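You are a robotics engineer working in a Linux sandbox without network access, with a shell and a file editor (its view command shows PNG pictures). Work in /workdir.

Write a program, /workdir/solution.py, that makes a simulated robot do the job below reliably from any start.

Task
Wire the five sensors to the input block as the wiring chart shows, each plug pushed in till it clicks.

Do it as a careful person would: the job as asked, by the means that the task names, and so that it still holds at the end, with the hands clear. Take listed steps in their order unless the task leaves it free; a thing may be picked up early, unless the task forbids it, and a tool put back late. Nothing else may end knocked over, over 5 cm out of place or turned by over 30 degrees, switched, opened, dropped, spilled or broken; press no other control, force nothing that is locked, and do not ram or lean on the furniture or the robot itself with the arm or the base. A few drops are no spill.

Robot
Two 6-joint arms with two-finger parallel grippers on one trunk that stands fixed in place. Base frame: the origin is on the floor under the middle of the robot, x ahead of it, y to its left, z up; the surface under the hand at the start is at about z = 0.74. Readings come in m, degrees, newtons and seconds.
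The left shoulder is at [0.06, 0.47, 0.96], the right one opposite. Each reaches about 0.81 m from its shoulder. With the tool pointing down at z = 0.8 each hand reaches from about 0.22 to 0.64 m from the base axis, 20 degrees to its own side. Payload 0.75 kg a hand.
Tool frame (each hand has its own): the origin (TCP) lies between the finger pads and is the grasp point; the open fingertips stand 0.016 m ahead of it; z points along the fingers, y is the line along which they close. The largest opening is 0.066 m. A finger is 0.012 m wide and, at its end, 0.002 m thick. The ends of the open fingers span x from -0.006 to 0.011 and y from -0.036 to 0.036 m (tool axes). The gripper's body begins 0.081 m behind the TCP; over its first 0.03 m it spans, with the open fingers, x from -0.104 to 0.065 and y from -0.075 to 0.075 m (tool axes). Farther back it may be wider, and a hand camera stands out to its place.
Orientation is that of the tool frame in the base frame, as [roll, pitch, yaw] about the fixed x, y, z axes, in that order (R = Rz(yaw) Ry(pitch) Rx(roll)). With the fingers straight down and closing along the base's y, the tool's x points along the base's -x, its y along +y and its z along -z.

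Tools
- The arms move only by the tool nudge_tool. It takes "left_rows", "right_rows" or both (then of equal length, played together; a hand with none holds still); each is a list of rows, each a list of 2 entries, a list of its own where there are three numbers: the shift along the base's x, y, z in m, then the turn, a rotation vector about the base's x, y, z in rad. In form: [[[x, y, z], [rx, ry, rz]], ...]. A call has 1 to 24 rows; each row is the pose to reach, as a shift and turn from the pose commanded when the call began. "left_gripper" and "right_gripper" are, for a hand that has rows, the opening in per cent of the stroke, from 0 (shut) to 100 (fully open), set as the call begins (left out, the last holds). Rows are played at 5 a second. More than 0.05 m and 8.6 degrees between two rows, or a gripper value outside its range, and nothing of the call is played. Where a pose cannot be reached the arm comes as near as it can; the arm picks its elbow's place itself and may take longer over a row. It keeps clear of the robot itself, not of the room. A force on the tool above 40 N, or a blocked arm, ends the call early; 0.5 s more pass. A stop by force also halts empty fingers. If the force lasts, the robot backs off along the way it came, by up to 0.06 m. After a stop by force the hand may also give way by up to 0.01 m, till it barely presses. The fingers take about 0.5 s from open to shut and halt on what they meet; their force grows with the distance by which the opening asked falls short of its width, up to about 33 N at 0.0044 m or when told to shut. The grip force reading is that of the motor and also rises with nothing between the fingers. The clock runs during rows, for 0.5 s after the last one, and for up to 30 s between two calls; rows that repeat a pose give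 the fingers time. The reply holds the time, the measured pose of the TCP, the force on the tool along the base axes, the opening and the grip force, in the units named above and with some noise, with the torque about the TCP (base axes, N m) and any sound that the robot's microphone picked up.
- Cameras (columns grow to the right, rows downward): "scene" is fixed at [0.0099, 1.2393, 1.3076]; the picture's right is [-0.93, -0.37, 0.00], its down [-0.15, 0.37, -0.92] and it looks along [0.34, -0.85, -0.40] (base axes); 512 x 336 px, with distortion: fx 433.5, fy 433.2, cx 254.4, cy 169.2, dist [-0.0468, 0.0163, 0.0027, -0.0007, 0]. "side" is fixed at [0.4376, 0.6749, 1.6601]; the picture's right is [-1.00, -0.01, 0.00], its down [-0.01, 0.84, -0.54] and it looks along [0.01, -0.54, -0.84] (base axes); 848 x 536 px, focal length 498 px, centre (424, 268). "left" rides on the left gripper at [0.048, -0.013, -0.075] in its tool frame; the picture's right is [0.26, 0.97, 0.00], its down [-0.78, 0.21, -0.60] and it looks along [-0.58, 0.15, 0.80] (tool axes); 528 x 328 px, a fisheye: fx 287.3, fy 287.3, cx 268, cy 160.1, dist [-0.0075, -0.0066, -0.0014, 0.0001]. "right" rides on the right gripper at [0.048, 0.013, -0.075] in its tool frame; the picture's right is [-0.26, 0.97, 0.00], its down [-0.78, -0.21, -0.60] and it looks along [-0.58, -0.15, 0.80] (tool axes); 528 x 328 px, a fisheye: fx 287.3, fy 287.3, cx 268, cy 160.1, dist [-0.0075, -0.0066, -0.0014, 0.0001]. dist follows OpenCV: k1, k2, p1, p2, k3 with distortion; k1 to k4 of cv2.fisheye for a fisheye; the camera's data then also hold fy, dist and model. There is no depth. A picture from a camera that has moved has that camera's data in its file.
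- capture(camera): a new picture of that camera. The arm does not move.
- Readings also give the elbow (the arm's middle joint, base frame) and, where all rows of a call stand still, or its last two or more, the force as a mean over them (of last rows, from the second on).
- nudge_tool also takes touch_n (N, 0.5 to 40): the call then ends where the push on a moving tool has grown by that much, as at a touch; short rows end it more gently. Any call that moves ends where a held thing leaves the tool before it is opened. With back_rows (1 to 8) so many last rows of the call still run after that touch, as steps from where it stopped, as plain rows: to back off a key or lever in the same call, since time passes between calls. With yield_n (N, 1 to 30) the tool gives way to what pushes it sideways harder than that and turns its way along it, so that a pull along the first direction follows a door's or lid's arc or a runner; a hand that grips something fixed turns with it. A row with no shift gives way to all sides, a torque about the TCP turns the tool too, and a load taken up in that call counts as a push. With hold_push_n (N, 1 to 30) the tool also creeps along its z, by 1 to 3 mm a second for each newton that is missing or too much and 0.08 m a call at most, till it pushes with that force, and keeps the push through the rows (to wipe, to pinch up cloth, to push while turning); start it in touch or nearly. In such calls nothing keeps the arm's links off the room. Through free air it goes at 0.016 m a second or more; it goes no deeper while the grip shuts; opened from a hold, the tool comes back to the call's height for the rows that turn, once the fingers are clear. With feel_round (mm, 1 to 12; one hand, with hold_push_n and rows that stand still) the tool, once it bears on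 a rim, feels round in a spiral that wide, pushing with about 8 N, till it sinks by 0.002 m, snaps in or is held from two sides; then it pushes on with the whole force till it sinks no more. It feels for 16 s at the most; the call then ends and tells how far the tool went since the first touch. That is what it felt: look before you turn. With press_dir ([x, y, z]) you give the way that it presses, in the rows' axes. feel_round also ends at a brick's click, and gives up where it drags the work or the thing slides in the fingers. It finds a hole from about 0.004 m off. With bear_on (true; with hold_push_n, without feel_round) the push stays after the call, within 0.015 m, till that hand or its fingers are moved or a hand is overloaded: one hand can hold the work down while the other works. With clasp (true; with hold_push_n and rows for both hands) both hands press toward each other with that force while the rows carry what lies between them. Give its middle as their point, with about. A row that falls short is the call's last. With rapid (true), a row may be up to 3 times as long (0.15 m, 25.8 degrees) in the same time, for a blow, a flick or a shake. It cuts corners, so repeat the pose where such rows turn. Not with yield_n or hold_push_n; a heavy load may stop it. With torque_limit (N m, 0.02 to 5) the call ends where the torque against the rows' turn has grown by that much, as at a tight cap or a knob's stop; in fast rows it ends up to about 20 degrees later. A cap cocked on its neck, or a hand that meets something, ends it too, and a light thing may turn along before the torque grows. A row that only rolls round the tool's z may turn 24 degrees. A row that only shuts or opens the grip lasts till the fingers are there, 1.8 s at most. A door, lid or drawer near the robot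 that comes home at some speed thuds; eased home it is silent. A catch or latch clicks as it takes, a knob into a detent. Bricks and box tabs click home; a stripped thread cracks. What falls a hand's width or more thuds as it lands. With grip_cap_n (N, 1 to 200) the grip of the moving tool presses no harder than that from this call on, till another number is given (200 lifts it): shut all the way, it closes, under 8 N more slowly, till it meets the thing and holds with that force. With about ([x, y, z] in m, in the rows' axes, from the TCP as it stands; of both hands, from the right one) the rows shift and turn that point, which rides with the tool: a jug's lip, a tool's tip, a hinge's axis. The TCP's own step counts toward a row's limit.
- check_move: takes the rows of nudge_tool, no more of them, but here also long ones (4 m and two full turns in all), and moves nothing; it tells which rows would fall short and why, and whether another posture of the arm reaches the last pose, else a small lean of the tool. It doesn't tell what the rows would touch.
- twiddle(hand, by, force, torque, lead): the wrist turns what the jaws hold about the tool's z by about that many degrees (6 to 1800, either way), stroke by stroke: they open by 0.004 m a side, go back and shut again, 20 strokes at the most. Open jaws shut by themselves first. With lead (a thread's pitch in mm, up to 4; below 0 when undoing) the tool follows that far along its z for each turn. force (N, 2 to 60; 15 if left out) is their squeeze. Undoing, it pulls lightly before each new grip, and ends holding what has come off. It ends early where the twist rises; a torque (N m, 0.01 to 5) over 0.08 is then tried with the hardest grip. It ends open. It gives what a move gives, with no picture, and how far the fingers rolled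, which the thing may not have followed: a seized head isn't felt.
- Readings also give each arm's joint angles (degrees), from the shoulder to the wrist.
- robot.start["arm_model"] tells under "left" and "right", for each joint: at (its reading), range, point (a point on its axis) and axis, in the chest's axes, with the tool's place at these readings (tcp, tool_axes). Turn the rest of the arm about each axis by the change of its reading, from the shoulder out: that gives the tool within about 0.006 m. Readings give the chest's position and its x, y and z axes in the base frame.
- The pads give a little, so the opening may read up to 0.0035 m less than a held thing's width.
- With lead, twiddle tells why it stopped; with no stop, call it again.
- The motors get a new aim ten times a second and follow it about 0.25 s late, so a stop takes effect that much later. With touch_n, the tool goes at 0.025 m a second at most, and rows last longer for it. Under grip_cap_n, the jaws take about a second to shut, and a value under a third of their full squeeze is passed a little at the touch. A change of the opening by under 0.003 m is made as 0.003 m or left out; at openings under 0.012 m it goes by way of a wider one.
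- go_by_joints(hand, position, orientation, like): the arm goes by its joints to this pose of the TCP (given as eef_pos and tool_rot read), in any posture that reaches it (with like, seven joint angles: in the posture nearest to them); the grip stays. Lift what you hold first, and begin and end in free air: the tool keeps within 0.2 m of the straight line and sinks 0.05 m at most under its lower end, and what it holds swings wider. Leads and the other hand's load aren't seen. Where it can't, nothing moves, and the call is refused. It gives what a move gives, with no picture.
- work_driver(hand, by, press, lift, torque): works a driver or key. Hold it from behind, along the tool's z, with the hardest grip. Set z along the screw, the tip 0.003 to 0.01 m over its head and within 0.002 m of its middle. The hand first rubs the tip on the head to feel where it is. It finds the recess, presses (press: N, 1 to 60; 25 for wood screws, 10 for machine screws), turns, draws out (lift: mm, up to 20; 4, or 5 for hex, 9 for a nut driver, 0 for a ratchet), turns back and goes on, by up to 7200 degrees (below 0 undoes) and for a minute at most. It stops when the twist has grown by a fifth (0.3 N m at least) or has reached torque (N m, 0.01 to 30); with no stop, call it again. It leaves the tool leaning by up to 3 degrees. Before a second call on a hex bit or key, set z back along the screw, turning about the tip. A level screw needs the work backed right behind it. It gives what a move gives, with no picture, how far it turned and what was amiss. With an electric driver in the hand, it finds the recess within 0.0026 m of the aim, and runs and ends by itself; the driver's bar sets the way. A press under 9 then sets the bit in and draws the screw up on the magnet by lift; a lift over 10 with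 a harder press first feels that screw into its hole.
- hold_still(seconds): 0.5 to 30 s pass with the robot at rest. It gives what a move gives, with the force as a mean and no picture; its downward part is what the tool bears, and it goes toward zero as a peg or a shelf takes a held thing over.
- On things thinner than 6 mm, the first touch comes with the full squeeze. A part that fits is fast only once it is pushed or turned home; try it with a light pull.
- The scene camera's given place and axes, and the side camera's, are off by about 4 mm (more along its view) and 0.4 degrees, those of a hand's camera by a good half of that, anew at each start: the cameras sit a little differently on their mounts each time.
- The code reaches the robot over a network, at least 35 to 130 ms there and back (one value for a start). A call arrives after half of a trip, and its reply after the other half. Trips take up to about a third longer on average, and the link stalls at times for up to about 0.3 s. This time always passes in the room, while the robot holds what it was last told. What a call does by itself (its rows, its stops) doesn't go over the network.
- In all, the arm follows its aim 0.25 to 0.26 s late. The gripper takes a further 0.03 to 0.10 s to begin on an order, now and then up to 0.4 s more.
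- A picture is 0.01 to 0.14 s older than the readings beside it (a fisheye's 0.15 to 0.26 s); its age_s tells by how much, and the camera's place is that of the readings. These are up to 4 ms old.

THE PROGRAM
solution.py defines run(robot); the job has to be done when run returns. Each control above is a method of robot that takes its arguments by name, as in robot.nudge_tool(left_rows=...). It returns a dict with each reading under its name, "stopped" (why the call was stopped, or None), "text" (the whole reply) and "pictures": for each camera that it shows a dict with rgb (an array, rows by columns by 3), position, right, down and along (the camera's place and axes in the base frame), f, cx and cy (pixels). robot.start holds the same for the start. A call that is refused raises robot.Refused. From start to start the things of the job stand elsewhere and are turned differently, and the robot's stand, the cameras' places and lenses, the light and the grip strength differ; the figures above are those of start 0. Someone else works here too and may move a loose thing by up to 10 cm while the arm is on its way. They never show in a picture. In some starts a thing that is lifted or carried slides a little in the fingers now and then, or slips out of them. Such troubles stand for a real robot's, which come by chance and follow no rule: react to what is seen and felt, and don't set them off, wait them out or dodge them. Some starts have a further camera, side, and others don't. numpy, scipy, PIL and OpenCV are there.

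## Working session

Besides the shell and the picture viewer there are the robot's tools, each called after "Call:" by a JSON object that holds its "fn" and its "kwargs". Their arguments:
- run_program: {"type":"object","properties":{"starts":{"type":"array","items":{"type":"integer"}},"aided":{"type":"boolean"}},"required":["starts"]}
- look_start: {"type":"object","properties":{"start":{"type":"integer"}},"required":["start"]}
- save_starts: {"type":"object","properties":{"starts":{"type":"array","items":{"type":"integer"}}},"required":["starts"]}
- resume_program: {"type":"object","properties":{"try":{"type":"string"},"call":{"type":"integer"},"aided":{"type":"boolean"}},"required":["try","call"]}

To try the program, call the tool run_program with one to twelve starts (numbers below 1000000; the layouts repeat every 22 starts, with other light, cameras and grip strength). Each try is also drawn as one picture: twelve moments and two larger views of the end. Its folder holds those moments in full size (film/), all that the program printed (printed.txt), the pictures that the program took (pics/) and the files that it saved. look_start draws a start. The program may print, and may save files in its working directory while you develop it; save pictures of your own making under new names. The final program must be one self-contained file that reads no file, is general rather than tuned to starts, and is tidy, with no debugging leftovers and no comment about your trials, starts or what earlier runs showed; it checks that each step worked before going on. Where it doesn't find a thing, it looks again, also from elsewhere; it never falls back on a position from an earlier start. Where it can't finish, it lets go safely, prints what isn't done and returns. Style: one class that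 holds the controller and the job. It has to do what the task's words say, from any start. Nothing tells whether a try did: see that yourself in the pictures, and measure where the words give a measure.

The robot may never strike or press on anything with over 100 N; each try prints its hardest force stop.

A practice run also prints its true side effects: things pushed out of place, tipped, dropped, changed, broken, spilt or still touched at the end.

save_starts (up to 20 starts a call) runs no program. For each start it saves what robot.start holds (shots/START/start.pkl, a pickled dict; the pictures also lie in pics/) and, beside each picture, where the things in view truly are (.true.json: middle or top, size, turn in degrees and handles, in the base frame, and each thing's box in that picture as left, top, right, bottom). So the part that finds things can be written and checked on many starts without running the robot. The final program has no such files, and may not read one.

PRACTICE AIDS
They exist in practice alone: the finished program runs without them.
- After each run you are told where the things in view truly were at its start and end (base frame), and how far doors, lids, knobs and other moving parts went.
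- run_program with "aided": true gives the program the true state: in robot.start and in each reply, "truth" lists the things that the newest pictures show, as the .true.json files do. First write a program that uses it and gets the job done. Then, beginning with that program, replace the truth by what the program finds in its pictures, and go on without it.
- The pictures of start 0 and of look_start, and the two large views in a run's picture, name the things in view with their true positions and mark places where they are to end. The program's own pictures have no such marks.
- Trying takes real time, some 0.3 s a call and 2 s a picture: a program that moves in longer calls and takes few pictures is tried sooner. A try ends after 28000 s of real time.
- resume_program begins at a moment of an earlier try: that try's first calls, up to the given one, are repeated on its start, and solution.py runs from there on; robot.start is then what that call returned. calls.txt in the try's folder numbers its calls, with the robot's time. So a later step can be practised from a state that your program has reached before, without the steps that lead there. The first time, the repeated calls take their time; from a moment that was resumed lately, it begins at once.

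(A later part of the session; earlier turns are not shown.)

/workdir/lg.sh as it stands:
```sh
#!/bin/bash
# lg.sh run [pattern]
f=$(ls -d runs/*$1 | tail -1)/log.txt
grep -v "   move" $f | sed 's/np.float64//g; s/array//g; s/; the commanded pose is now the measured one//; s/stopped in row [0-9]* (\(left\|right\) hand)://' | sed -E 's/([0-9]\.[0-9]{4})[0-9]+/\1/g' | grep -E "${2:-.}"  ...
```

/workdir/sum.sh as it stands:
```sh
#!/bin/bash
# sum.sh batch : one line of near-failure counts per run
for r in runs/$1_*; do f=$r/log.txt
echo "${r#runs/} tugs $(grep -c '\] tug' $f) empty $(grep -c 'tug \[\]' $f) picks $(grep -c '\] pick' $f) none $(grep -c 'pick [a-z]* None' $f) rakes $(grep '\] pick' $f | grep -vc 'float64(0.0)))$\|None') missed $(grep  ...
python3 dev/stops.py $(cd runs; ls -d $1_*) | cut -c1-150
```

Call:
{"fn": "run_program", "kwargs": {"starts": [133,205,209,210,211,212,213,214,215,216,217,218]}}

```text
start 133: the program ran to its end; ended at 709 s after 486 calls; force stops 0; side effects: none; picture: runs/023_start133/film.png
truly, at the start (base frame, m): sensor lead middle [0.251, 0.132, 0.743]; sensor plug middle [0.236, 0.467, 0.747], turned 2.0 degrees; sensor plug middle [0.266, -0.202, 0.747], turned -176.0 degrees; sensor lead middle [0.252, 0.195, 0.744]; sensor plug middle [0.281, 0.519, 0.746], turned -171.0 degrees; sensor plug middle [0.302, -0.108, 0.751], turned 32.0 degrees; sensor lead middle [0.294, 0.119, 0.745]; sensor plug middle [0.28, 0.444, 0.747], turned 8.0 degrees; sensor plug middle [0.323, -0.206, 0.746], turned 179.0 degrees; sensor lead middle [0.444, 0.195, 0.743]; sensor plug middle [0.439, 0.529, 0.747], turned 1.0 degrees; sensor plug middle [0.448, -0.14, 0.747], turned -179.0 degrees; sensor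 lead middle [0.334, 0.046, 0.743]; sensor plug middle [0.398, 0.372, 0.747], turned 169.0 degrees; sensor plug middle [0.272, -0.28, 0.747], turned -8.0 degrees; wiring chart middle [0.658, 0.099, 0.873], turned -88.0 degrees
truly, at the end (base frame, m): sensor lead middle [0.336, 0.041, 0.764]; sensor plug middle [0.45, 0.293, 0.79], turned -86.0 degrees; sensor plug middle [0.449, -0.21, 0.791], turned -84.0 degrees; sensor lead middle [0.332, 0.207, 0.759]; sensor plug middle [0.449, 0.448, 0.789], turned 87.0 degrees; sensor plug middle [0.449, -0.041, 0.79], turned -92.0 degrees; sensor lead middle [0.345, 0.137, 0.761]; sensor plug middle [0.45, 0.397, 0.789], turned -85.0 degrees; sensor plug middle [0.45, -0.126, 0.79], turned -92.0 degrees; sensor lead middle [0.396, 0.18, 0.757]; sensor plug middle [0.449, 0.345, 0.79], turned 91.0 degrees; sensor plug middle [0.45, 0.0, 0.79], turned 151.0 degrees; sensor lead middle [0.305, 0.075, 0.756]; sensor plug middle [0.45, 0.241, 0.79], turned 87.0 degrees; sensor plug middle [0.45, -0.084, 0.79], turned -139.0 degrees
[161] MISSED left 0.0177
[230] NO CLICK right rim
[243] NO CLICK right stuck
[245] LAY DOWN right [ 0.268 -0.087  0.765]
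[256] stray right [ 0.265 -0.089  0.747] [ 0.263 -0.091  0.747]

start 205: the program ran to its end; ended at 791 s after 495 calls; force stops 5, the hardest at 41 N; side effects: none; picture: runs/023_start205/film.png
truly, at the start (base frame, m): sensor lead middle [0.305, 0.037, 0.743]; sensor plug middle [0.313, 0.371, 0.747], turned -1.0 degrees; sensor plug middle [0.298, -0.298, 0.747], turned 180.0 degrees; sensor lead middle [0.345, 0.169, 0.743]; sensor plug middle [0.351, 0.503, 0.747], turned 180.0 degrees; sensor plug middle [0.342, -0.166, 0.747], turned 179.0 degrees; sensor lead middle [0.487, 0.015, 0.743]; sensor plug middle [0.476, 0.346, 0.747], turned 2.0 degrees; sensor plug middle [0.478, -0.318, 0.747], turned -180.0 degrees; sensor lead middle [0.467, 0.163, 0.743]; sensor plug middle [0.465, 0.498, 0.747], turned -1.0 degrees; sensor plug middle [0.472, -0.171, 0.747], turned -178.0 degrees; sensor lead middle [0.45, 0.096, 0.743]; sensor plug middle [0.441, 0.431, 0.747], turned -177.0 degrees; sensor plug middle [0.46, -0.239, 0.747], turned -178.0 degrees; wiring chart middle [0.748, 0.04, 0.873], turned -82.0 degrees
truly, at the end (base frame, m): sensor lead middle [0.303, 0.037, 0.743]; sensor plug middle [0.313, 0.371, 0.747], turned -1.0 degrees; sensor plug middle [0.298, -0.298, 0.747], turned 179.0 degrees; sensor lead middle [0.329, 0.17, 0.743]; sensor plug middle [0.351, 0.503, 0.747], turned 179.0 degrees; sensor plug middle [0.342, -0.164, 0.747], turned -178.0 degrees; sensor lead middle [0.494, 0.016, 0.743]; sensor plug middle [0.476, 0.348, 0.747], turned 5.0 degrees; sensor plug middle [0.478, -0.317, 0.747], turned 173.0 degrees; sensor lead middle [0.364, 0.15, 0.762]; sensor plug middle [0.5, 0.345, 0.789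], turned 85.0 degrees; sensor plug middle [0.495, -0.002, 0.791], turned -83.0 degrees; sensor lead middle [0.445, 0.096, 0.743]; sensor plug middle [0.441, 0.431, 0.747], turned 1.0 degrees; sensor plug middle [0.459, -0.238, 0.747], turned -175.0 degrees
[102] NO CLICK right stuck
[104] LAY DOWN right [ 0.382 -0.187  0.765]
[116] stray right [ 0.493 -0.002  0.747] [ 0.492 -0.001  0.747]
[143] NO CLICK right stuck
[145] LAY DOWN right [ 0.382 -0.187  0.765]
[156] stray right [ 0.382 -0.187  0.747] [ 0.38  -0.192  0.747]
[181] NO CLICK right stuck
[183] LAY DOWN right [ 0.412 -0.187  0.765]
[194] stray right [ 0.412 -0.187  0.747] [ 0.413 -0.191  0.747]
[219] NO CLICK right stuck
[221] LAY DOWN right [ 0.382 -0.187  0.765]
[232] stray right [ 0.381 -0.187  0.747] [ 0.383 -0.19   0.747]
[257] NO CLICK right stuck
[259] LAY DOWN right [ 0.412 -0.187  0.765]
[270] stray right [ 0.413 -0.187  0.747] [ 0.415 -0.189  0.747]
[295] NO CLICK right rim
[308] NO CLICK right rim
[321] NO CLICK right rim
[334] NO CLICK right rim
[337] LAY DOWN right [ 0.382 -0.187  0.765]
[348] stray right [ 0.382 -0.187  0.747] [ 0.386 -0.19   0.747]
[373] NO CLICK right stuck
[375] LAY DOWN right [ 0.412 -0.187  0.765]
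[386] stray right [ 0.411 -0.186  0.747] [ 0.414 -0.186  0.747]
[409] NO CLICK right rim
[422] NO CLICK right stuck
[424] LAY DOWN right [ 0.382 -0.187  0.765]
[435] stray right [ 0.382 -0.188  0.747] [ 0.385 -0.191  0.747]
[460] NO CLICK right stuck
[462] LAY DOWN right [ 0.412 -0.187  0.765]
[479] stray right [0.502 0.    0.747] [0.501 0.006 0.747]
[490] MISSED right 0.0044
Traceback (most recent call last):
  File "/workdir/dev/main.py", line 1292, in work
    self.wire(sensor, inputs[sensor])
    ~~~~~~~~~^^^^^^^^^^^^^^^^^^^^^^^^
  File "/workdir/dev/main.py", line 1270, in wire
    raise RuntimeError(trouble)
RuntimeError: the lead could not be taken and plugged in
[492] Stopped: the lead could not be taken and plugged in.
[495] Not wired: BEAM.
[495] Not wired: GUARD.
[495] Not wired: AIR.
[495] Not wired: DISC.
[495] Not wired: SPEED.

start 209: the program ran to its end; ended at 562 s after 384 calls; force stops 0; side effects: none; picture: runs/023_start209/film.png
truly, at the start (base frame, m): sensor lead middle [0.367, -0.043, 0.743]; sensor plug middle [0.352, 0.281, 0.747], turned -9.0 degrees; sensor plug middle [0.388, -0.367, 0.747], turned -26.0 degrees; sensor lead middle [0.362, -0.074, 0.744]; sensor plug middle [0.383, 0.26, 0.746], turned -5.0 degrees; sensor plug middle [0.343, -0.408, 0.746], turned 176.0 degrees; sensor lead middle [0.409, 0.046, 0.744]; sensor plug middle [0.421, 0.378, 0.746], turned -177.0 degrees; sensor plug middle [0.423, -0.285, 0.746], turned 3.0 degrees; sensor lead middle [0.417, 0.044, 0.743]; sensor plug middle [0.377, 0.371, 0.747], turned -171.0 degrees; sensor plug middle [0.462, -0.284, 0.747], turned -175.0 degrees; sensor lead middle [0.513, 0.042, 0.743]; sensor plug middle [0.527, 0.376, 0.747],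 turned 179.0 degrees; sensor plug middle [0.499, -0.293, 0.747], turned 178.0 degrees
truly, at the end (base frame, m): sensor lead middle [0.436, -0.053, 0.762]; sensor plug middle [0.549, 0.193, 0.789], turned -6.0 degrees; sensor plug middle [0.549, -0.31, 0.791], turned 50.0 degrees; sensor lead middle [0.414, -0.02, 0.757]; sensor plug middle [0.55, 0.141, 0.79], turned -88.0 degrees; sensor plug middle [0.55, -0.184, 0.79], turned -91.0 degrees; sensor lead middle [0.447, 0.038, 0.761]; sensor plug middle [0.549, 0.297, 0.789], turned 84.0 degrees; sensor plug middle [0.55, -0.226, 0.79], turned 92.0 degrees; sensor lead middle [0.443, 0.099, 0.76]; sensor plug middle [0.55, 0.349, 0.79], turned -48.0 degrees; sensor plug middle [0.55, -0.142, 0.79], turned 131.0 degrees; sensor lead middle [0.471, 0.077, 0.756]; sensor plug middle [0.549, 0.245, 0.79], turned 86.0 degrees; sensor plug middle [0.55, -0.1, 0.79], turned -126.0 degrees

start 210: the program ran to its end; ended at 582 s after 397 calls; force stops 0; side effects: none; picture: runs/023_start210/film.png
truly, at the start (base frame, m): sensor lead middle [0.316, 0.105, 0.743]; sensor plug middle [0.317, 0.44, 0.747], turned 0.0 degrees; sensor plug middle [0.315, -0.23, 0.747], turned 180.0 degrees; sensor lead middle [0.37, 0.165, 0.745]; sensor plug middle [0.372, 0.499, 0.747], turned 180.0 degrees; sensor plug middle [0.348, -0.167, 0.746], turned -13.0 degrees; sensor lead middle [0.335, 0.017, 0.745]; sensor plug middle [0.385, 0.346, 0.746], turned 167.0 degrees; sensor plug middle [0.328, -0.316, 0.746], turned -1.0 degrees; sensor lead middle [0.389, 0.055, 0.743]; sensor plug middle [0.419, 0.388, 0.747], turned -5.0 degrees; sensor plug middle [0.358, -0.279, 0.747], turned 176.0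 degrees; sensor lead middle [0.443, 0.045, 0.743]; sensor plug middle [0.457, 0.38, 0.747], turned 179.0 degrees; sensor plug middle [0.431, -0.289, 0.747], turned 178.0 degrees
truly, at the end (base frame, m): sensor lead middle [0.381, 0.037, 0.769]; sensor plug middle [0.499, 0.293, 0.791], turned 169.0 degrees; sensor plug middle [0.5, -0.21, 0.79], turned 90.0 degrees; sensor lead middle [0.394, 0.138, 0.763]; sensor plug middle [0.499, 0.396, 0.789], turned 93.0 degrees; sensor plug middle [0.5, -0.126, 0.79], turned 89.0 degrees; sensor lead middle [0.368, 0.055, 0.761]; sensor plug middle [0.499, 0.241, 0.789], turned 96.0 degrees; sensor plug middle [0.5, -0.084, 0.79], turned 88.0 degrees; sensor lead middle [0.388, 0.195, 0.758]; sensor plug middle [0.499, 0.448, 0.789], turned 31.0 degrees; sensor plug middle [0.5, -0.042, 0.79], turned -101.0 degrees; sensor lead middle [0.373, 0.132, 0.758]; sensor plug middle [0.5, 0.345, 0.789], turned 86.0 degrees; sensor plug middle [0.5, 0.0, 0.79], turned -93.0 degrees
[53] TROUBLE a plug slipped out of the left hand

start 211: the program ran to its end; ended at 658 s after 445 calls; force stops 0; side effects: none; picture: runs/023_start211/film.png
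truly, at the start (base frame, m): sensor lead middle [0.339, 0.066, 0.743]; sensor plug middle [0.305, 0.399, 0.747], turned 6.0 degrees; sensor plug middle [0.374, -0.267, 0.747], turned 3.0 degrees; sensor lead middle [0.37, 0.253, 0.743]; sensor plug middle [0.374, 0.587, 0.747], turned 180.0 degrees; sensor plug middle [0.391, -0.08, 0.747], turned -168.0 degrees; sensor lead middle [0.423, 0.099, 0.744]; sensor plug middle [0.375, 0.42, 0.747], turned -173.0 degrees; sensor plug middle [0.494, -0.226, 0.747], turned -175.0 degrees; sensor lead middle [0.406, 0.18, 0.743]; sensor plug middle [0.41, 0.51, 0.746], turned 9.0 degrees; sensor plug middle [0.398, -0.153, 0.747], turned 177.0 degrees; sensor lead middle [0.461, 0.057, 0.743]; sensor plug middle [0.481, 0.387, 0.746], turned -3.0 degrees; sensor plug middle [0.42, -0.272, 0.746], turned 178.0 degrees
truly, at the end (base frame, m): sensor lead middle [0.394, 0.186, 0.766]; sensor plug middle [0.5, 0.447, 0.79], turned -90.0 degrees; sensor plug middle [0.499, -0.076, 0.789], turned -97.0 degrees; sensor lead middle [0.35, 0.148, 0.756]; sensor plug middle [0.5, 0.291, 0.79], turned -93.0 degrees; sensor plug middle [0.499, -0.034, 0.789], turned -112.0 degrees; sensor lead middle [0.4, 0.17, 0.756]; sensor plug middle [0.5, 0.395, 0.79], turned 89.0 degrees; sensor plug middle [0.5, 0.05, 0.79], turned -98.0 degrees; sensor lead middle [0.389, 0.25, 0.757]; sensor plug middle [0.5, 0.499, 0.79], turned -78.0 degrees; sensor plug middle [0.499, 0.008, 0.789], turned -102.0 degrees; sensor lead middle [0.399, 0.089, 0.757]; sensor plug middle [0.5, 0.343, 0.79], turned 89.0 degrees; sensor plug middle [0.499, -0.16, 0.789], turned 98.0 degrees

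start 212: the program ran to its end; ended at 551 s after 370 calls; force stops 0; side effects: none; picture: runs/023_start212/film.png
truly, at the start (base frame, m): sensor lead middle [0.35, 0.007, 0.743]; sensor plug middle [0.335, 0.342, 0.747], turned 2.0 degrees; sensor plug middle [0.364, -0.327, 0.747], turned -177.0 degrees; sensor lead middle [0.376, 0.075, 0.743]; sensor plug middle [0.366, 0.41, 0.747], turned -178.0 degrees; sensor plug middle [0.387, -0.259, 0.747], turned -178.0 degrees; sensor lead middle [0.526, 0.108, 0.743]; sensor plug middle [0.527, 0.442, 0.747], turned -8.0 degrees; sensor plug middle [0.523, -0.226, 0.747], turned 179.0 degrees; sensor lead middle [0.45, 0.02, 0.743]; sensor plug middle [0.475, 0.354, 0.747], turned -4.0 degrees; sensor plug middle [0.425, -0.314, 0.747], turned 176.0 degrees; sensor lead middle [0.495, 0.049, 0.743]; sensor plug middle [0.539, 0.371, 0.748], turned -57.0 degrees; sensor plug middle [0.504, -0.284, 0.747], turned 178.0 degrees
truly, at the end (base frame, m): sensor lead middle [0.443, 0.085, 0.762]; sensor plug middle [0.55, 0.347, 0.79], turned -81.0 degrees; sensor plug middle [0.55, -0.176, 0.79], turned 100.0 degrees; sensor lead middle [0.438, 0.003, 0.76]; sensor plug middle [0.55, 0.243, 0.79], turned -85.0 degrees; sensor plug middle [0.55, -0.26, 0.79], turned -86.0 degrees; sensor lead middle [0.436, 0.15, 0.757]; sensor plug middle [0.549, 0.398, 0.79], turned 89.0 degrees; sensor plug middle [0.55, -0.092, 0.79], turned 106.0 degrees; sensor lead middle [0.418, 0.065, 0.758]; sensor plug middle [0.549, 0.191, 0.789], turned -68.0 degrees; sensor plug middle [0.55, -0.134, 0.79], turned 112.0 degrees; sensor lead middle [0.409, 0.086, 0.761]; sensor plug middle [0.55, 0.295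, 0.79], turned 89.0 degrees; sensor plug middle [0.55, -0.05, 0.79], turned -91.0 degrees

start 213: the program ran to its end; ended at 571 s after 382 calls; force stops 0; side effects: none; picture: runs/023_start213/film.png
truly, at the start (base frame, m): sensor lead middle [0.32, -0.047, 0.743]; sensor plug middle [0.312, 0.287, 0.746], turned 1.0 degrees; sensor plug middle [0.34, -0.38, 0.747], turned -160.0 degrees; sensor lead middle [0.392, 0.131, 0.743]; sensor plug middle [0.446, 0.457, 0.747], turned 171.0 degrees; sensor plug middle [0.354, -0.199, 0.747], turned -9.0 degrees; sensor lead middle [0.455, -0.084, 0.743]; sensor plug middle [0.48, 0.25, 0.747], turned 179.0 degrees; sensor plug middle [0.43, -0.418, 0.747], turned 176.0 degrees; sensor lead middle [0.419, 0.031, 0.743]; sensor plug middle [0.403, 0.363, 0.748], turned -156.0 degrees; sensor plug middle [0.414, -0.301, 0.747], turned 0.0 degrees; sensor lead middle [0.367, -0.144, 0.743]; sensor plug middle [0.449, 0.178, 0.747], turned -23.0 degrees; sensor plug middle [0.302, -0.471, 0.747], turned 169.0 degrees
truly, at the end (base frame, m): sensor lead middle [0.391, -0.059, 0.76]; sensor plug middle [0.499, 0.193, 0.789], turned 85.0 degrees; sensor plug middle [0.5, -0.31, 0.79], turned 88.0 degrees; sensor lead middle [0.396, 0.046, 0.76]; sensor plug middle [0.499, 0.297, 0.789], turned -83.0 degrees; sensor plug middle [0.5, -0.225, 0.79], turned -89.0 degrees; sensor lead middle [0.41, 0.046, 0.758]; sensor plug middle [0.5, 0.245, 0.79], turned 87.0 degrees; sensor plug middle [0.5, -0.1, 0.79], turned -99.0 degrees; sensor lead middle [0.391, -0.006, 0.759]; sensor plug middle [0.5, 0.142, 0.79], turned 90.0 degrees; sensor plug middle [0.5, -0.184, 0.79], turned 161.0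 degrees; sensor lead middle [0.404, 0.077, 0.76]; sensor plug middle [0.499, 0.349, 0.79], turned -88.0 degrees; sensor plug middle [0.5, -0.142, 0.79], turned -91.0 degrees

start 214: the program ran to its end; ended at 550 s after 377 calls; force stops 0; side effects: none; picture: runs/023_start214/film.png
truly, at the start (base frame, m): sensor lead middle [0.29, 0.097, 0.743]; sensor plug middle [0.295, 0.431, 0.747], turned -1.0 degrees; sensor plug middle [0.285, -0.238, 0.747], turned -180.0 degrees; sensor lead middle [0.364, -0.019, 0.743]; sensor plug middle [0.346, 0.316, 0.747], turned -176.0 degrees; sensor plug middle [0.383, -0.353, 0.747], turned -177.0 degrees; sensor lead middle [0.382, 0.098, 0.743]; sensor plug middle [0.373, 0.432, 0.747], turned -175.0 degrees; sensor plug middle [0.389, -0.237, 0.747], turned -178.0 degrees; sensor lead middle [0.446, 0.12, 0.743]; sensor plug middle [0.467, 0.454, 0.747], turned -4.0 degrees; sensor plug middle [0.425, -0.214, 0.747], turned 177.0 degrees; sensor lead middle [0.485, 0.023, 0.743]; sensor plug middle [0.474, 0.357, 0.747], turned -177.0 degrees; sensor plug middle [0.498, -0.312, 0.747], turned -178.0 degrees
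truly, at the end (base frame, m): sensor lead middle [0.343, 0.031, 0.758]; sensor plug middle [0.5, 0.191, 0.79], turned 69.0 degrees; sensor plug middle [0.5, -0.134, 0.79], turned -128.0 degrees; sensor lead middle [0.39, -0.008, 0.759]; sensor plug middle [0.5, 0.243, 0.79], turned 90.0 degrees; sensor plug middle [0.499, -0.26, 0.789], turned 98.0 degrees; sensor lead middle [0.397, 0.089, 0.758]; sensor plug middle [0.5, 0.347, 0.79], turned -78.0 degrees; sensor plug middle [0.5, -0.176, 0.79], turned -109.0 degrees; sensor lead middle [0.389, 0.152, 0.758]; sensor plug middle [0.5, 0.399, 0.79], turned 89.0 degrees; sensor plug middle [0.499, -0.092, 0.79], turned 129.0 degrees; sensor lead middle [0.415, 0.129, 0.76]; sensor plug middle [0.5, 0.295, 0.79], turned 89.0 degrees; sensor plug middle [0.5, -0.05, 0.79], turned 93.0 degrees

start 215: the program ran to its end; ended at 773 s after 519 calls; force stops 0; side effects: none; picture: runs/023_start215/film.png
truly, at the start (base frame, m): sensor lead middle [0.248, 0.044, 0.743]; sensor plug middle [0.246, 0.379, 0.747], turned 0.0 degrees; sensor plug middle [0.249, -0.291, 0.747], turned -179.0 degrees; sensor lead middle [0.282, 0.121, 0.743]; sensor plug middle [0.289, 0.456, 0.747], turned 179.0 degrees; sensor plug middle [0.275, -0.214, 0.747], turned 179.0 degrees; sensor lead middle [0.337, -0.005, 0.743]; sensor plug middle [0.343, 0.33, 0.747], turned -178.0 degrees; sensor plug middle [0.331, -0.34, 0.747], turned 179.0 degrees; sensor lead middle [0.409, 0.153, 0.743]; sensor plug middle [0.436, 0.48, 0.746], turned -7.0 degrees; sensor plug middle [0.364, -0.168, 0.747], turned 159.0 degrees; sensor lead middle [0.401, 0.026, 0.745]; sensor plug middle [0.403, 0.356, 0.746],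 turned -8.0 degrees; sensor plug middle [0.369, -0.303, 0.746], turned 174.0 degrees
truly, at the end (base frame, m): sensor lead middle [0.346, 0.009, 0.764]; sensor plug middle [0.45, 0.243, 0.79], turned -91.0 degrees; sensor plug middle [0.45, -0.26, 0.79], turned -90.0 degrees; sensor lead middle [0.35, 0.093, 0.76]; sensor plug middle [0.449, 0.347, 0.79], turned -87.0 degrees; sensor plug middle [0.45, -0.176, 0.79], turned -93.0 degrees; sensor lead middle [0.38, 0.11, 0.757]; sensor plug middle [0.449, 0.399, 0.789], turned -83.0 degrees; sensor plug middle [0.45, -0.134, 0.79], turned -91.0 degrees; sensor lead middle [0.383, 0.16, 0.765]; sensor plug middle [0.45, 0.295, 0.79], turned -91.0 degrees; sensor plug middle [0.45, -0.05, 0.79], turned -92.0 degrees; sensor lead middle [0.377, 0.088, 0.759]; sensor plug middle [0.45, 0.191, 0.79], turned -91.0 degrees; sensor plug middle [0.449, -0.092, 0.789], turned 95.0 degrees
[240] TROUBLE a plug slipped out of the right hand
[392] LAY DOWN left [0.275 0.514 0.765]
[403] stray left [0.273 0.515 0.747] [0.27  0.527 0.747]

start 216: the program ran to its end; ended at 562 s after 386 calls; force stops 0; side effects: none; picture: runs/023_start216/film.png
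truly, at the start (base frame, m): sensor lead middle [0.4, -0.187, 0.743]; sensor plug middle [0.369, 0.146, 0.747], turned 5.0 degrees; sensor plug middle [0.431, -0.52, 0.747], turned -174.0 degrees; sensor lead middle [0.342, -0.064, 0.743]; sensor plug middle [0.334, 0.271, 0.747], turned -178.0 degrees; sensor plug middle [0.351, -0.398, 0.747], turned -178.0 degrees; sensor lead middle [0.523, 0.029, 0.743]; sensor plug middle [0.532, 0.362, 0.747], turned 175.0 degrees; sensor plug middle [0.522, -0.304, 0.747], turned -178.0 degrees; sensor lead middle [0.46, -0.06, 0.743]; sensor plug middle [0.463, 0.275, 0.747], turned -1.0 degrees; sensor plug middle [0.457, -0.395, 0.747], turned -180.0 degrees; sensor lead middle [0.537, -0.064, 0.744]; sensor plug middle [0.551, 0.269, 0.746], turned 178.0 degrees; sensor plug middle [0.537, -0.399, 0.746], turned 0.0 degrees
truly, at the end (base frame, m): sensor lead middle [0.416, -0.06, 0.757]; sensor plug middle [0.55, 0.091, 0.79], turned -68.0 degrees; sensor plug middle [0.55, -0.234, 0.79], turned 120.0 degrees; sensor lead middle [0.446, -0.018, 0.761]; sensor plug middle [0.55, 0.247, 0.79], turned -63.0 degrees; sensor plug middle [0.55, -0.276, 0.79], turned 98.0 degrees; sensor lead middle [0.483, 0.041, 0.754]; sensor plug middle [0.55, 0.299, 0.79], turned 90.0 degrees; sensor plug middle [0.549, -0.192, 0.789], turned 95.0 degrees; sensor lead middle [0.445, -0.1, 0.757]; sensor plug middle [0.55, 0.143, 0.79], turned 77.0 degrees; sensor plug middle [0.55, -0.36, 0.79], turned 91.0 degrees; sensor lead middle [0.476, -0.007, 0.761]; sensor plug middle [0.549, 0.195, 0.789], turned 86.0 degrees; sensor plug middle [0.55, -0.15, 0.79], turned 91.0 degrees

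start 217: the program ran to its end; ended at 569 s after 372 calls; force stops 0; side effects: none; picture: runs/023_start217/film.png
truly, at the start (base frame, m): sensor lead middle [0.346, 0.044, 0.743]; sensor plug middle [0.341, 0.379, 0.747], turned 1.0 degrees; sensor plug middle [0.35, -0.29, 0.747], turned -178.0 degrees; sensor lead middle [0.389, 0.025, 0.743]; sensor plug middle [0.394, 0.36, 0.747], turned 180.0 degrees; sensor plug middle [0.385, -0.31, 0.747], turned 179.0 degrees; sensor lead middle [0.477, 0.063, 0.743]; sensor plug middle [0.503, 0.394, 0.746], turned 1.0 degrees; sensor plug middle [0.437, -0.268, 0.746], turned 175.0 degrees; sensor lead middle [0.488, 0.051, 0.744]; sensor plug middle [0.441, 0.37, 0.746], turned -7.0 degrees; sensor plug middle [0.533, -0.268, 0.747], turned 177.0 degrees; sensor lead middle [0.499, -0.033, 0.743]; sensor plug middle [0.516, 0.3, 0.747], turned -3.0 degrees; sensor plug middle [0.481, -0.365, 0.747], turned -173.0 degrees; wiring chart middle [0.723, 0.043, 0.873], turned -89.0 degrees
truly, at the end (base frame, m): sensor lead middle [0.444, 0.041, 0.764]; sensor plug middle [0.55, 0.297, 0.79], turned 76.0 degrees; sensor plug middle [0.55, -0.226, 0.79], turned -112.0 degrees; sensor lead middle [0.44, -0.043, 0.764]; sensor plug middle [0.55, 0.193, 0.79], turned -88.0 degrees; sensor plug middle [0.55, -0.31, 0.79], turned -90.0 degrees; sensor lead middle [0.436, 0.104, 0.758]; sensor plug middle [0.55, 0.349, 0.79], turned 87.0 degrees; sensor plug middle [0.549, -0.142, 0.79], turned 103.0 degrees; sensor lead middle [0.425, 0.065, 0.761]; sensor plug middle [0.55, 0.245, 0.79], turned -88.0 degrees; sensor plug middle [0.55, -0.101, 0.79], turned -91.0 degrees; sensor lead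 middle [0.431, 0.009, 0.756]; sensor plug middle [0.55, 0.141, 0.79], turned 87.0 degrees; sensor plug middle [0.55, -0.184, 0.789], turned 137.0 degrees

start 218: the program ran to its end; ended at 809 s after 542 calls; force stops 1, the hardest at 40 N; side effects: none; picture: runs/023_start218/film.png
truly, at the start (base frame, m): sensor lead middle [0.489, 0.019, 0.743]; sensor plug middle [0.532, 0.347, 0.746], turned -9.0 degrees; sensor plug middle [0.432, -0.3, 0.747], turned -173.0 degrees; sensor lead middle [0.378, 0.05, 0.743]; sensor plug middle [0.387, 0.385, 0.747], turned 179.0 degrees; sensor plug middle [0.373, -0.285, 0.747], turned -179.0 degrees; sensor lead middle [0.409, 0.123, 0.744]; sensor plug middle [0.415, 0.456, 0.746], turned 177.0 degrees; sensor plug middle [0.484, -0.189, 0.747], turned 33.0 degrees; sensor lead middle [0.468, 0.183, 0.743]; sensor plug middle [0.458, 0.518, 0.747], turned 2.0 degrees; sensor plug middle [0.492, -0.15, 0.747], turned -171.0 degrees; sensor lead middle [0.519, 0.09, 0.744]; sensor plug middle [0.498, 0.402, 0.746], turned 161.0 degrees; sensor plug middle [0.529, -0.232, 0.746], turned 1.0 degrees
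truly, at the end (base frame, m): sensor lead middle [0.49, 0.123, 0.757]; sensor plug middle [0.55, 0.345, 0.79], turned -62.0 degrees; sensor plug middle [0.55, 0.0, 0.79], turned -89.0 degrees; sensor lead middle [0.394, 0.08, 0.758]; sensor plug middle [0.55, 0.241, 0.79], turned 67.0 degrees; sensor plug middle [0.55, -0.084, 0.79], turned -91.0 degrees; sensor lead middle [0.444, 0.146, 0.757]; sensor plug middle [0.55, 0.396, 0.789], turned 87.0 degrees; sensor plug middle [0.549, -0.125, 0.79], turned 90.0 degrees; sensor lead middle [0.439, 0.042, 0.759]; sensor plug middle [0.55, 0.293, 0.79], turned 87.0 degrees; sensor plug middle [0.55, -0.21, 0.79], turned -90.0 degrees; sensor lead middle [0.44, 0.205, 0.756]; sensor plug middle [0.55, 0.449, 0.79], turned 89.0 degrees; sensor plug middle [0.55, -0.042, 0.79], turned 91.0 degrees
[474] NO CLICK right stuck
[476] LAY DOWN right [ 0.385 -0.23   0.765]
[495] stray right [ 0.386 -0.229  0.747] [ 0.383 -0.228  0.747]
```

```bash
cd /workdir; ./lg.sh 023_start215 "=====|survey|pick|close|tug|firm|try|LAY|MISSED|stray|TROUBLE|place" 260 | head -75
```

```text
[35] ===== AIR 1
[43] survey left [(0.286, 0.454, 88, (0.93)), (0.242, 0.377, 90, (0.93)), (0.433, 0.476, 82, (0.92)), (0.338, 0.325, 89, (0.92)), (0.398, 0.351, 82, (0.91))]
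[43] survey right [(0.263, -0.216, -92, (0.91)), (0.318, -0.343, -91, (0.91)), (0.356, -0.306, -97, (0.91)), (0.237, -0.293, -91, (0.9)), (0.352, -0.171, -113, (0.89))]
[45]   close left 0.92 [(([0.4332, 0.4747]), 82, (0.93))]
[45] pick left (([0.4332, 0.4747, 0.747 ]), 82, (0.93)) (0.0, (0.0), (([82., 10.,  0.]), (0.024), (0.0)))
[52]   place [-0.   0.5 10.6] ends [-0.8 -1.2]
[59] survey right [(0.318, -0.343, -91, (0.91)), (0.236, -0.293, -91, (0.91)), (0.358, -0.291, -100, (0.9)), (0.263, -0.216, -91, (0.9)), (0.353, -0.16, -106, (0.88))]
[59] tug [((0.0141), (0.793)), ((0.0109), (0.662))]
[66] survey right [(0.318, -0.343, -91, (0.91)), (0.264, -0.217, -92, (0.91)), (0.236, -0.294, -91, (0.9)), (0.362, -0.263, -97, (0.9)), (0.357, -0.134, -100, (0.9))]
[66] tug [((0.0283), (0.793)), ((0.0259), (0.663))]
[68]   close right 0.9 [(([ 0.3566, -0.133 ]), -99, (0.91))]
[68] pick right (([ 0.3566, -0.133 ,  0.747 ]), -99, (0.91)) ((0.02), (0.0), (([-99.,  10.,   0.]), (0.0212), (0.0)))
[75]   place [-1.1  4.2 10.9] ends [-0.4 -1.4]
[82] firm left [-0.5 -0.2] 0.0118
[83] firm right [0.1 0.1] 0.0118
[94] try left [0. 0.] [ 0.7  0.3 28.2] click 0.0156 22
[106] try right [0. 0.] [ 0.7 -1.1 27.6] click 0.0142 18
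[108] ===== BEAM 2
[124] survey left [(0.243, 0.377, 90, (0.93)), (0.286, 0.454, 89, (0.93)), (0.335, 0.368, 100, (0.82)), (0.331, 0.325, 90, (0.8))]
[124] survey right [(0.316, -0.343, -92, (0.92)), (0.237, -0.293, -90, (0.9)), (0.367, -0.267, -95, (0.9)), (0.263, -0.216, -91, (0.9))]
[126]   close right 0.9 [(([ 0.3674, -0.2665]), -95, (0.92))]
[126] pick right (([ 0.3674, -0.2665,  0.747 ]), -95, (0.92)) (0.0, (0.0), (([-95.,  10.,   0.]), (0.024), (0.0)))
[133]   place [-0.2  1.1 10.5] ends [ 0.6 -0.9]
[147] survey left [(0.242, 0.377, 90, (0.93)), (0.286, 0.454, 89, (0.93)), (0.331, 0.325, 92, (0.82)), (0.337, 0.359, 104, (0.81))]
[147] tug [((0.0095), (0.654))]
[160] survey left [(0.286, 0.454, 88, (0.93)), (0.243, 0.377, 90, (0.93)), (0.346, 0.342, 92, (0.8)), (0.331, 0.319, 92, (0.79))]
[160] tug [((0.0397), (0.643)), ((0.0164), (0.667)), ((0.0057), (0.643)), ((-0.0176), (0.667))]
[162]   close left 0.79 [(([0.3308, 0.3223]), 92, (0.66))]
[164]   close left 0.79 [(([0.3308, 0.3223]), 92, (0.66)), (([0.3304, 0.3224]), 92, (0.67))]
[164] pick left (([0.3304, 0.3224, 0.747 ]), 92, (0.67)) ((0.4), (0.0), (([92., 10.,  0.]), 0.024, (0.038)))
[175]   place [ 0.6  1.7 10.4] ends [-2.2 -2.9]
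[182] firm left [0.1 0.2] 0.0118
[183] firm right [-0.2  0.2] 0.0118
[192] try left [0.2 0. ] [ 0.3 -0.1 28.8] click 0.0159 14
[204] try right [ 0.2 -0.5] [ 0.9 -0.7 28.2] click 0.015 18
[206] ===== SPEED 3
[214] survey left [(0.242, 0.377, 90, (0.93)), (0.286, 0.454, 89, (0.93)), (0.345, 0.377, 87, (0.92))]
[214] survey right [(0.237, -0.293, -91, (0.91)), (0.263, -0.216, -92, (0.9)), (0.312, -0.21, -89, (0.89))]
[216]   close right 0.89 [(([ 0.3131, -0.2102]), -89, (0.92))]
[216] pick right (([ 0.3131, -0.2102,  0.747 ]), -89, (0.92)) (0.0, (0.0), (([-89.,  10.,   0.]), (0.024), (0.0)))
[223]   place [-0.2  1.6 10.7] ends [ 0.4 -0.9]
[229] survey left [(0.242, 0.377, 90, (0.93)), (0.349, 0.361, 102, (0.93)), (0.286, 0.454, 89, (0.93))]
[229] tug [((0.0158), (0.597))]
[234] survey left [(0.243, 0.377, 90, (0.93)), (0.357, 0.344, 106, (0.93)), (0.286, 0.454, 88, (0.93))]
[234] tug [((0.0176), (0.598))]
[239] survey left [(0.36, 0.337, 105, (0.93)), (0.286, 0.454, 89, (0.93)), (0.242, 0.377, 90, (0.93))]
[239] tug [((0.0065), (0.603))]
[240] TROUBLE a plug slipped out of the right hand
[249] survey left [(0.242, 0.377, 90, (0.93)), (0.286, 0.454, 89, (0.93)), (0.356, 0.339, 111, (0.89))]
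[249] survey right [(0.237, -0.293, -92, (0.91)), (0.263, -0.216, -92, (0.91)), (0.321, -0.197, -123, (0.89))]
[251]   close left 0.89 [(([0.3565, 0.3382]), 112, (0.9))]
[251] pick left (([0.3565, 0.3382, 0.747 ]), 112, (0.9)) ((0.02), (0.0), (([112.,  10.,   0.]), (0.0212), (0.0)))
[258]   place [-0.9 -2.  10.8] ends [-1.3 -1.5]
[264] survey right [(0.263, -0.216, -91, (0.91)), (0.237, -0.293, -91, (0.91)), (0.319, -0.207, -118, (0.9))]
[264] tug [((-0.0093), (0.57))]
[269] survey right [(0.237, -0.293, -91, (0.9)), (0.263, -0.216, -92, (0.9)), (0.319, -0.207, -118, (0.9))]
[269] tug []
[274] survey right [(0.263, -0.216, -91, (0.91)), (0.237, -0.293, -91, (0.9)), (0.319, -0.207, -115, (0.9))]
[274] tug []
[279] survey right [(0.263, -0.216, -92, (0.91)), (0.237, -0.293, -91, (0.9)), (0.32, -0.205, -111, (0.89))]
[279] tug []
[284] survey right [(0.237, -0.293, -91, (0.9)), (0.263, -0.216, -91, (0.9)), (0.32, -0.206, -111, (0.9))]
[284] tug []
[296] survey left [(0.334, 0.46, 102, (0.93)), (0.243, 0.377, 90, (0.93)), (0.286, 0.454, 88, (0.93))]
[296] survey right [(0.263, -0.216, -91, (0.91)), (0.237, -0.293, -91, (0.91)), (0.32, -0.208, -112, (0.9))]
[298]   close right 0.9 [(([ 0.3202, -0.2079]), -111, (0.92))]
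[298] pick right (([ 0.3202, -0.2079,  0.747 ]), -111, (0.92)) ((0.0), (0.0), (([-111.,   10.,    0.]), (0.024), (0.0)))
[305]   place [-0.6  3.9 10.8] ends [-0.4 -1.4]
[311] survey left [(0.339, 0.439, 106, (0.94)), (0.242, 0.377, 90, (0.93)), (0.286, 0.454, 89, (0.93))]
[311] tug [((0.021), (0.674))]
[313]   close left 0.94 [(([0.3393, 0.437 ]), 106, (0.93))]
[313] pick left (([0.3393, 0.437 , 0.747 ]), 106, (0.93)) ((0.0), (0.0), (([106.,  10.,   0.]), (0.024), (0.0)))
[320]   place [ 0.   1.5 10.7] ends [-1.  -1.1]
[328] firm left [0.  0.1] 0.0125
[329] firm right [0.1 0.1] 0.0118
```

```bash
cd /workdir && ./lg.sh 023_start205 "=====|calib|pick|lowest|place|firm|push|try|LAY|stray" 200 | head -75
```

```text
[27] calibrated left 46 [8, 3] 0.2093
[27] calibrated right 57 [4, 12] 0.1156
[35] ===== AIR 1
[45] pick right (([ 0.4803, -0.169 ,  0.747 ]), -90, (0.82)) ((0.4), (0.04), (([-90.,  10.,   0.]), 0.024, (0.038)))
[55]   lowest 0.0001 gap 0.0125 [-8. -6.  2.]
[56]   place [-0.9  0.8 10.7] ends [ 0.2 -1. ]
[65] pick left (([0.4628, 0.4747, 0.747 ]), 88, (0.93)) (0.0, (1.47), (([ 88.,  10., -18.]), 0.019, (0.0)))
[71]   lowest 0.001 gap 0.0117 [-8. -0.  7.]
[72]   place [-0.4  1.7 14.3] ends [-0.2 -1.2]
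[80] firm left [-0.2 -0.2] 0.0117
[81] firm right [0.  0.3] 0.0125
[82] push left 2 0.033   [-32.7  -0.    0.3] [ 0.   0.  -0.2] [-6.  2.  1.]
[83] push left 2 0.0305   [-30.2   1.   -0.2] [ 0.2 -0.3  0.3] [-3.  1.  2.]
[84] push left 2 0.028   [-27.3   0.    0.1] [ 0.2 -0.1  0.2] [-6.  2.  1.]
[85] push left 2 0   [-23.3  -0.9   0.1] [-0.2 -0.2 -0.1] [-8.  1.  4.]
[86] push left 2 5   [-22.   -1.1  -0.1] [-0.1  0.1  0.1] [-9.  2.  1.]
[87] push left 2 10   [-20.1  -0.8  -0.2] [-0.3  0.3 -0.1] [-15.   2.   1.]
[88] push left 2 14  snap [-16.   -0.7   0.3] [-0.3  0.5 -0.1] [-15.   2.  -2.]
[89] push left 2 14   [-15.7  -0.6   0.2] [-0.3  0.1  0.1] [-24.   3.   3.]
[90] try left [0. 0.] [-0.5  0.1 27.3] click 0.0157 14
[93] push right 0 0.033   [-33.7   0.7   1.2] [ 0.  -0.   0.1] [-10. -10.   1.]
[94] push right 0 0.0305   [-31.   -0.6  -0.4] [ 0.1 -0.   0.1] [ -9. -10.   1.]
[95] push right 0 0.028   [-27.8   0.3   0.4] [ 0.1 -0.   0.1] [-10. -10.   2.]
[96] push right 0 0   [-23.3   0.5   0.2] [-0.2 -0.2 -0. ] [-12. -12.   2.]
[97] push right 0 5   [-22.4   0.7   0.2] [-0.  -0.1 -0.2] [-13.  -9.   0.]
[98] push right 0 10   [-20.7   0.9   0. ] [ 0.2  0.2 -0.3] [-16.  -5.  -0.]
[99] push right 0 14   [-20.1   1.1  -0.1] [ 0.6  0.4 -0.3] [-23. -10.  -0.]
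[100] push right 0 18   [-18.9   1.6  -0.4] [ 0.5  0.4 -0.4] [-26.  -8.  -1.]
[101] push right 0 22  the arm was blocked; the comm  [-17.1  -0.2   0.1] [ 0.5  0.6 -0.7] [ -9. -11.  -2.]
[102] try right [0. 0.] [-0.3  0.4 27.8] stuck 0.0171 22
[104] LAY DOWN right [ 0.382 -0.187  0.765]
[116] stray right [ 0.493 -0.002  0.747] [ 0.492 -0.001  0.747]
[119] pick right (([ 4.949e-01, -3.000e-04,  7.470e-01]), 22, (0.82)) ((0.5), (0.0), (([22., 17.,  0.]), (0.021), (0.0)))
[125]   lowest 0.0005 gap 0.0117 [-8. -8.  3.]
[126]   place [-6.5 -2.2 13.9] ends [-3.2 -0.1]
[133] firm right [-0.1  0.2] 0.0117
[134] push right 0 0.033   [-33.1   0.3   0.1] [-0.  -0.  -0.1] [-10. -11.   2.]
[135] push right 0 0.0305   [-30.    0.    0.2] [-0.1  0.3  0.3] [0. 0. 1.]
[136] push right 0 0.028   [-28.6   0.   -1. ] [ 0.4 -0.2  0. ] [ -9. -12.   1.]
[137] push right 0 0   [-22.9   0.3  -0.3] [ 0.2 -0.2 -0.1] [ -9. -12.   1.]
[138] push right 0 5   [-20.3  -0.5  -0.4] [-0.1  0.   0. ] [-12.  -9.   2.]
[139] push right 0 10   [-20.2   0.   -0.5] [ 0.2  0.  -0.1] [-15.  -5.   3.]
[140] push right 0 14   [-19.9   0.6  -0.6] [ 0.2  0.  -0.2] [-22.  -8.   2.]
[141] push right 0 18   [-19.5   0.9  -1.3] [ 0.6  0.2 -0.2] [-23.  -5.   0.]
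[142] push right 0 22  the arm was blocked; the comm  [-19.8   0.6   0.5] [ 0.6  0.4 -0.3] [ -9. -12.   1.]
[143] try right [0. 0.] [-0.1 -1.  28.6] stuck 0.0198 22
[145] LAY DOWN right [ 0.382 -0.187  0.765]
[156] stray right [ 0.382 -0.187  0.747] [ 0.38  -0.192  0.747]
[158] pick right (([ 0.3795, -0.1916,  0.747 ]), -102, (0.92)) (0.0, (0.0), (([-102.,   17.,    0.]), (0.024), (0.0)))
[164]   lowest 0.0005 gap 0.0117 [-3. -4.  6.]
[165]   place [-0.6  1.  11.7] ends [-1.   0.7]
[171] firm right [0.  0.3] 0.0117
[172] push right 0 0.033   [-34.2   1.4   0. ] [ 0.   0.1 -0.1] [ -9. -10.   1.]
[173] push right 0 0.0305   [-30.6   0.7  -0.4] [ 0.   0.1 -0.1] [ -9. -10.   1.]
[174] push right 0 0.028   [-28.1  -0.    0.8] [0.  0.  0.4] [-10. -10.   1.]
[175] push right 0 0   [-22.6   0.6  -1.5] [ 0.  -0.5 -0. ] [ -9. -11.   2.]
[176] push right 0 5   [-22.1   0.8  -1.5] [ 0.2 -0.4 -0. ] [-11.  -8.   1.]
[177] push right 0 10   [-21.    0.9  -1.7] [ 0.5 -0.1 -0.1] [-11.  -2.  -1.]
[178] push right 0 14   [-19.8   1.4  -2.1] [ 0.3  0.1 -0.1] [-9.  5.  0.]
[179] push right 0 18   [-18.8   1.5  -2.1] [ 0.6  0.2 -0.1] [-16.   1.   0.]
[180] push right 0 22  the arm was blocked; the comm  [-18.6   0.4  -1.5] [ 0.5  0.1 -0.3] [-10. -13.  -2.]
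[181] try right [0. 0.] [-0.   0.8 28.1] stuck 0.0186 22
[183] LAY DOWN right [ 0.412 -0.187  0.765]
[194] stray right [ 0.412 -0.187  0.747] [ 0.413 -0.191  0.747]
[196] pick right (([ 0.4131, -0.1909,  0.747 ]), -72, (0.92)) (0.0, (0.0), (([-72.,  17.,   0.]), (0.024), (0.0)))
[202]   lowest 0.0001 gap 0.0117 [-0.  1.  6.]
[203]   place [ 0.4 -1.  11.3] ends [-1.2  1.3]
[209] firm right [0. 0.] 0.0117
[210] push right 0 0.033   [-34.3   0.9  -0.6] [ 0.  -0.1 -0.1] [-6. -6.  2.]
[211] push right 0 0.0305   [-30.6   1.    0.1] [ 0.  -0.1  0.2] [-10. -11.   1.]
[212] push right 0 0.028   [-27.9  -0.4   0.5] [0.  0.  0.2] [-10. -11.   2.]
[213] push right 0 0   [-23.6   0.9  -1.3] [ 0.1 -0.1  0.1] [-11. -10.   1.]
[214] push right 0 5   [-22.9   0.7  -2.4] [ 0.2 -0.1 -0.5] [-15. -12.   0.]
[215] push right 0 10   [-21.3   1.1  -2.8] [ 0.4  0.3 -0.3] [-12.  -3.  -1.]
[216] push right 0 14   [-20.3   1.2  -2.8] [ 0.7  0.4 -0.4] [-10.   4.  -1.]
```

```bash
cd /workdir && cat dev/rec.py dev/stops.py; ./sum.sh 023; grep -h "\] try" runs/02[13]_*/log.txt runs/019_*/log.txt | awk '{print $3, $(NF-2), $NF}' | sort | uniq -c
```

```text
"""Record / replay wrappers for development."""
import pickle, numpy as np, cv2, glob, traceback, time
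def slim(r):
    r=dict(r); r['pictures']={c:dict(p,rgb=cv2.imencode('.png',p['rgb'])[1]) for c,p in (r.get('pictures') or {}).items()}; return r
class Rec:
    def __init__(s,robot): s.robot=robot; s.start=robot.start; s.Refused=robot.Refused; s.log=[]
    def __getattr__(s,name):
        def call(**kw):
            try: r=getattr(s.robot,name)(**kw)
            except s.Refused as e:
                s.log.append((name,kw,str(e))); print('REFUSED',name,e); raise
            s.log.append((name,kw,slim(r))); return r
        return call
    def save(s,extra=None): pickle.dump(dict(start=slim(s.start),log=s.log,extra=extra),open('rec.pkl','wb'))
class End(BaseException): pass
class Replay:
    class Refused(Exception): pass
    def __init__(s,run,stop=None):
        s.run=run; d=pickle.load(open(run+'/rec.pkl','rb')); s.start=d['start']; s.log=d['log']; s.extra=d['extra']; s.i=0; s.stop=stop or len(s.log)
    def __getattr__(s,name):
        def call(**kw):
            while s.i<s.stop and s.log[s.i][0]!=name:
                if name!='capture': return s.last
                s.i+=1
            if s.i>=s.stop: raise End()
            n,k,r=s.log[s.i]; s.i+=1
            if isinstance(r,str): raise s.Refused(r)
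            r=dict(r); r['pictures']={c:dict(p,rgb=cv2.imdecode(p['rgb'],1)) for c,p in r['pictures'].items()}
            if name!='capture': s.last=r
            return r
        return call

def load(run):
    "recorded run -> dict with views (Records with rgb, free)"
    from types import SimpleNamespace as R
    if not run.startswith('runs'): run=sorted(glob.glob('runs/'+(run if '_' in run else '*_start'+run)))[-1]
    d=pickle.load(open(run+'/rec.pkl','rb')); d['run']=run; d['arms']={a['name']:R(**a) for a in d['extra']['arms']}; d['views']=[]
    for i,n,v in d['extra']['views']:
        r=d['log'][i-1][2]
        d['views'].append(R(call=i,arm=n,truth=r.get('truth'),rgb=cv2.imdecode(r['pictures'][n]['rgb'],1).astype(np.float32),free=d['arms'][n].free,**v))
    return d
import sys,pickle,glob
for run in sys.argv[1:]:
    d=pickle.load(open(sorted(glob.glob('runs/*'+run))[-1]+'/rec.pkl','rb'))
    for i,(n,k,r) in enumerate(d['log']):
        if isinstance(r,str): print(run,i+1,'REFUSED',r[:150])
        elif r.get('stopped') or (r.get('heard') and r['heard']!='snap'): print(run,i+1,[x[0] for x in k if 'rows' in x],(r['stopped'] or '')[:140],r.get('heard'))
023_start133 tugs 10 empty 6 picks 13 none 0 rakes 1 missed 1 noclick 2 lay 1 trouble 0 calib 2 rechecks 2
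023_start205 tugs 1 empty 0 picks 11 none 0 rakes 1 missed 1 noclick 13 lay 9 trouble 0 calib 2 rechecks 0
023_start209 tugs 4 empty 0 picks 10 none 0 rakes 0 missed 0 noclick 0 lay 0 trouble 0 calib 2 rechecks 2
023_start210 tugs 5 empty 0 picks 11 none 0 rakes 1 missed 0 noclick 0 lay 0 trouble 1 calib 2 rechecks 2
023_start211 tugs 7 empty 0 picks 10 none 0 rakes 2 missed 0 noclick 0 lay 0 trouble 0 calib 2 rechecks 2
023_start212 tugs 4 empty 0 picks 10 none 0 rakes 0 missed 0 noclick 0 lay 0 trouble 0 calib 2 rechecks 2
023_start213 tugs 4 empty 0 picks 10 none 0 rakes 2 missed 0 noclick 0 lay 0 trouble 0 calib 2 rechecks 2
023_start214 tugs 4 empty 0 picks 10 none 0 rakes 1 missed 0 noclick 0 lay 0 trouble 0 calib 2 rechecks 2
023_start215 tugs 14 empty 4 picks 13 none 0 rakes 1 missed 0 noclick 0 lay 1 trouble 1 calib 2 rechecks 2
023_start216 tugs 5 empty 0 picks 10 none 0 rakes 2 missed 0 noclick 0 lay 0 trouble 0 calib 2 rechecks 2
023_start217 tugs 5 empty 1 picks 10 none 0 rakes 0 missed 0 noclick 0 lay 0 trouble 0 calib 2 rechecks 2
023_start218 tugs 7 empty 1 picks 14 none 3 rakes 4 missed 0 noclick 1 lay 1 trouble 0 calib 2 rechecks 2
023_start133 229 ['r'] stopped in row 5 (right hand): the arm was blocked; the commanded pose is now the measured one None
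023_start133 242 ['r'] stopped in row 5 (right hand): the arm was blocked; the commanded pose is now the measured one None
023_start205 101 ['r'] stopped in row 4 (right hand): the arm was blocked; the commanded pose is now the measured one None
023_start205 103 ['r'] stopped in row 5 (right hand): the force on the tool passed its limit at 40 N (the readings are from after the stop); the comma
023_start205 105 ['r'] stopped in row 3 (right hand): the force on the tool passed its limit at 40 N (the readings are from after the stop); the comma
023_start205 106 ['r'] stopped in row 2 (right hand): the force on the tool changed by as much as was asked; the commanded pose now lies on the row's 
023_start205 142 ['r'] stopped in row 4 (right hand): the arm was blocked; the commanded pose is now the measured one None
023_start205 180 ['r'] stopped in row 4 (right hand): the arm was blocked; the commanded pose is now the measured one None
023_start205 218 ['r'] stopped in row 4 (right hand): the arm was blocked; the commanded pose is now the measured one None
023_start205 256 ['r'] stopped in row 4 (right hand): the arm was blocked; the commanded pose is now the measured one None
023_start205 294 ['r'] stopped in row 4 (right hand): the arm was blocked; the commanded pose is now the measured one None
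023_start205 307 ['r'] stopped in row 4 (right hand): the arm was blocked; the commanded pose is now the measured one None
023_start205 320 ['r'] stopped in row 4 (right hand): the arm was blocked; the commanded pose is now the measured one None
023_start205 333 ['r'] stopped in row 4 (right hand): the arm was blocked; the commanded pose is now the measured one None
023_start205 372 ['r'] stopped in row 4 (right hand): the arm was blocked; the commanded pose is now the measured one None
023_start205 421 ['r'] stopped in row 4 (right hand): the arm was blocked; the commanded pose is now the measured one None
023_start205 459 ['r'] stopped in row 4 (right hand): the arm was blocked; the commanded pose is now the measured one None
023_start205 461 ['r'] stopped in row 4 (right hand): the force on the tool passed its limit at 40 N (the readings are from after the stop); the comma
023_start205 463 ['r'] stopped in row 2 (right hand): the force on the tool passed its limit at 41 N (the readings are from after the stop); the comma
023_start205 464 ['r'] stopped in row 2 (right hand): the force on the tool passed its limit at 40 N (the readings are from after the stop); the comma
023_start205 465 ['r'] stopped in row 3 (right hand): the force on the tool changed by as much as was asked; the commanded pose now lies on the row's 
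023_start210 54 ['l'] stopped in row 1 (left hand): the held thing left the tool; the commanded pose is now the measured one None
023_start215 240 ['r'] stopped in row 5 (right hand): the held thing left the tool; the commanded pose is now the measured one None
023_start218 473 ['r'] stopped in row 5 (right hand): the force on the tool passed its limit at 40 N (the readings are from after the stop); the comma
      1 left click 10
     33 left click 14
     48 left click 18
     47 left click 22
     19 left click 26
      3 left click 30
      8 left rim 18
     20 right click 14
     53 right click 18
     50 right click 22
     25 right click 26
      2 right click 30
      1 right rim 14
      2 right rim 18
      5 right rim 22
      1 right stuck 18
      9 right stuck 22
```

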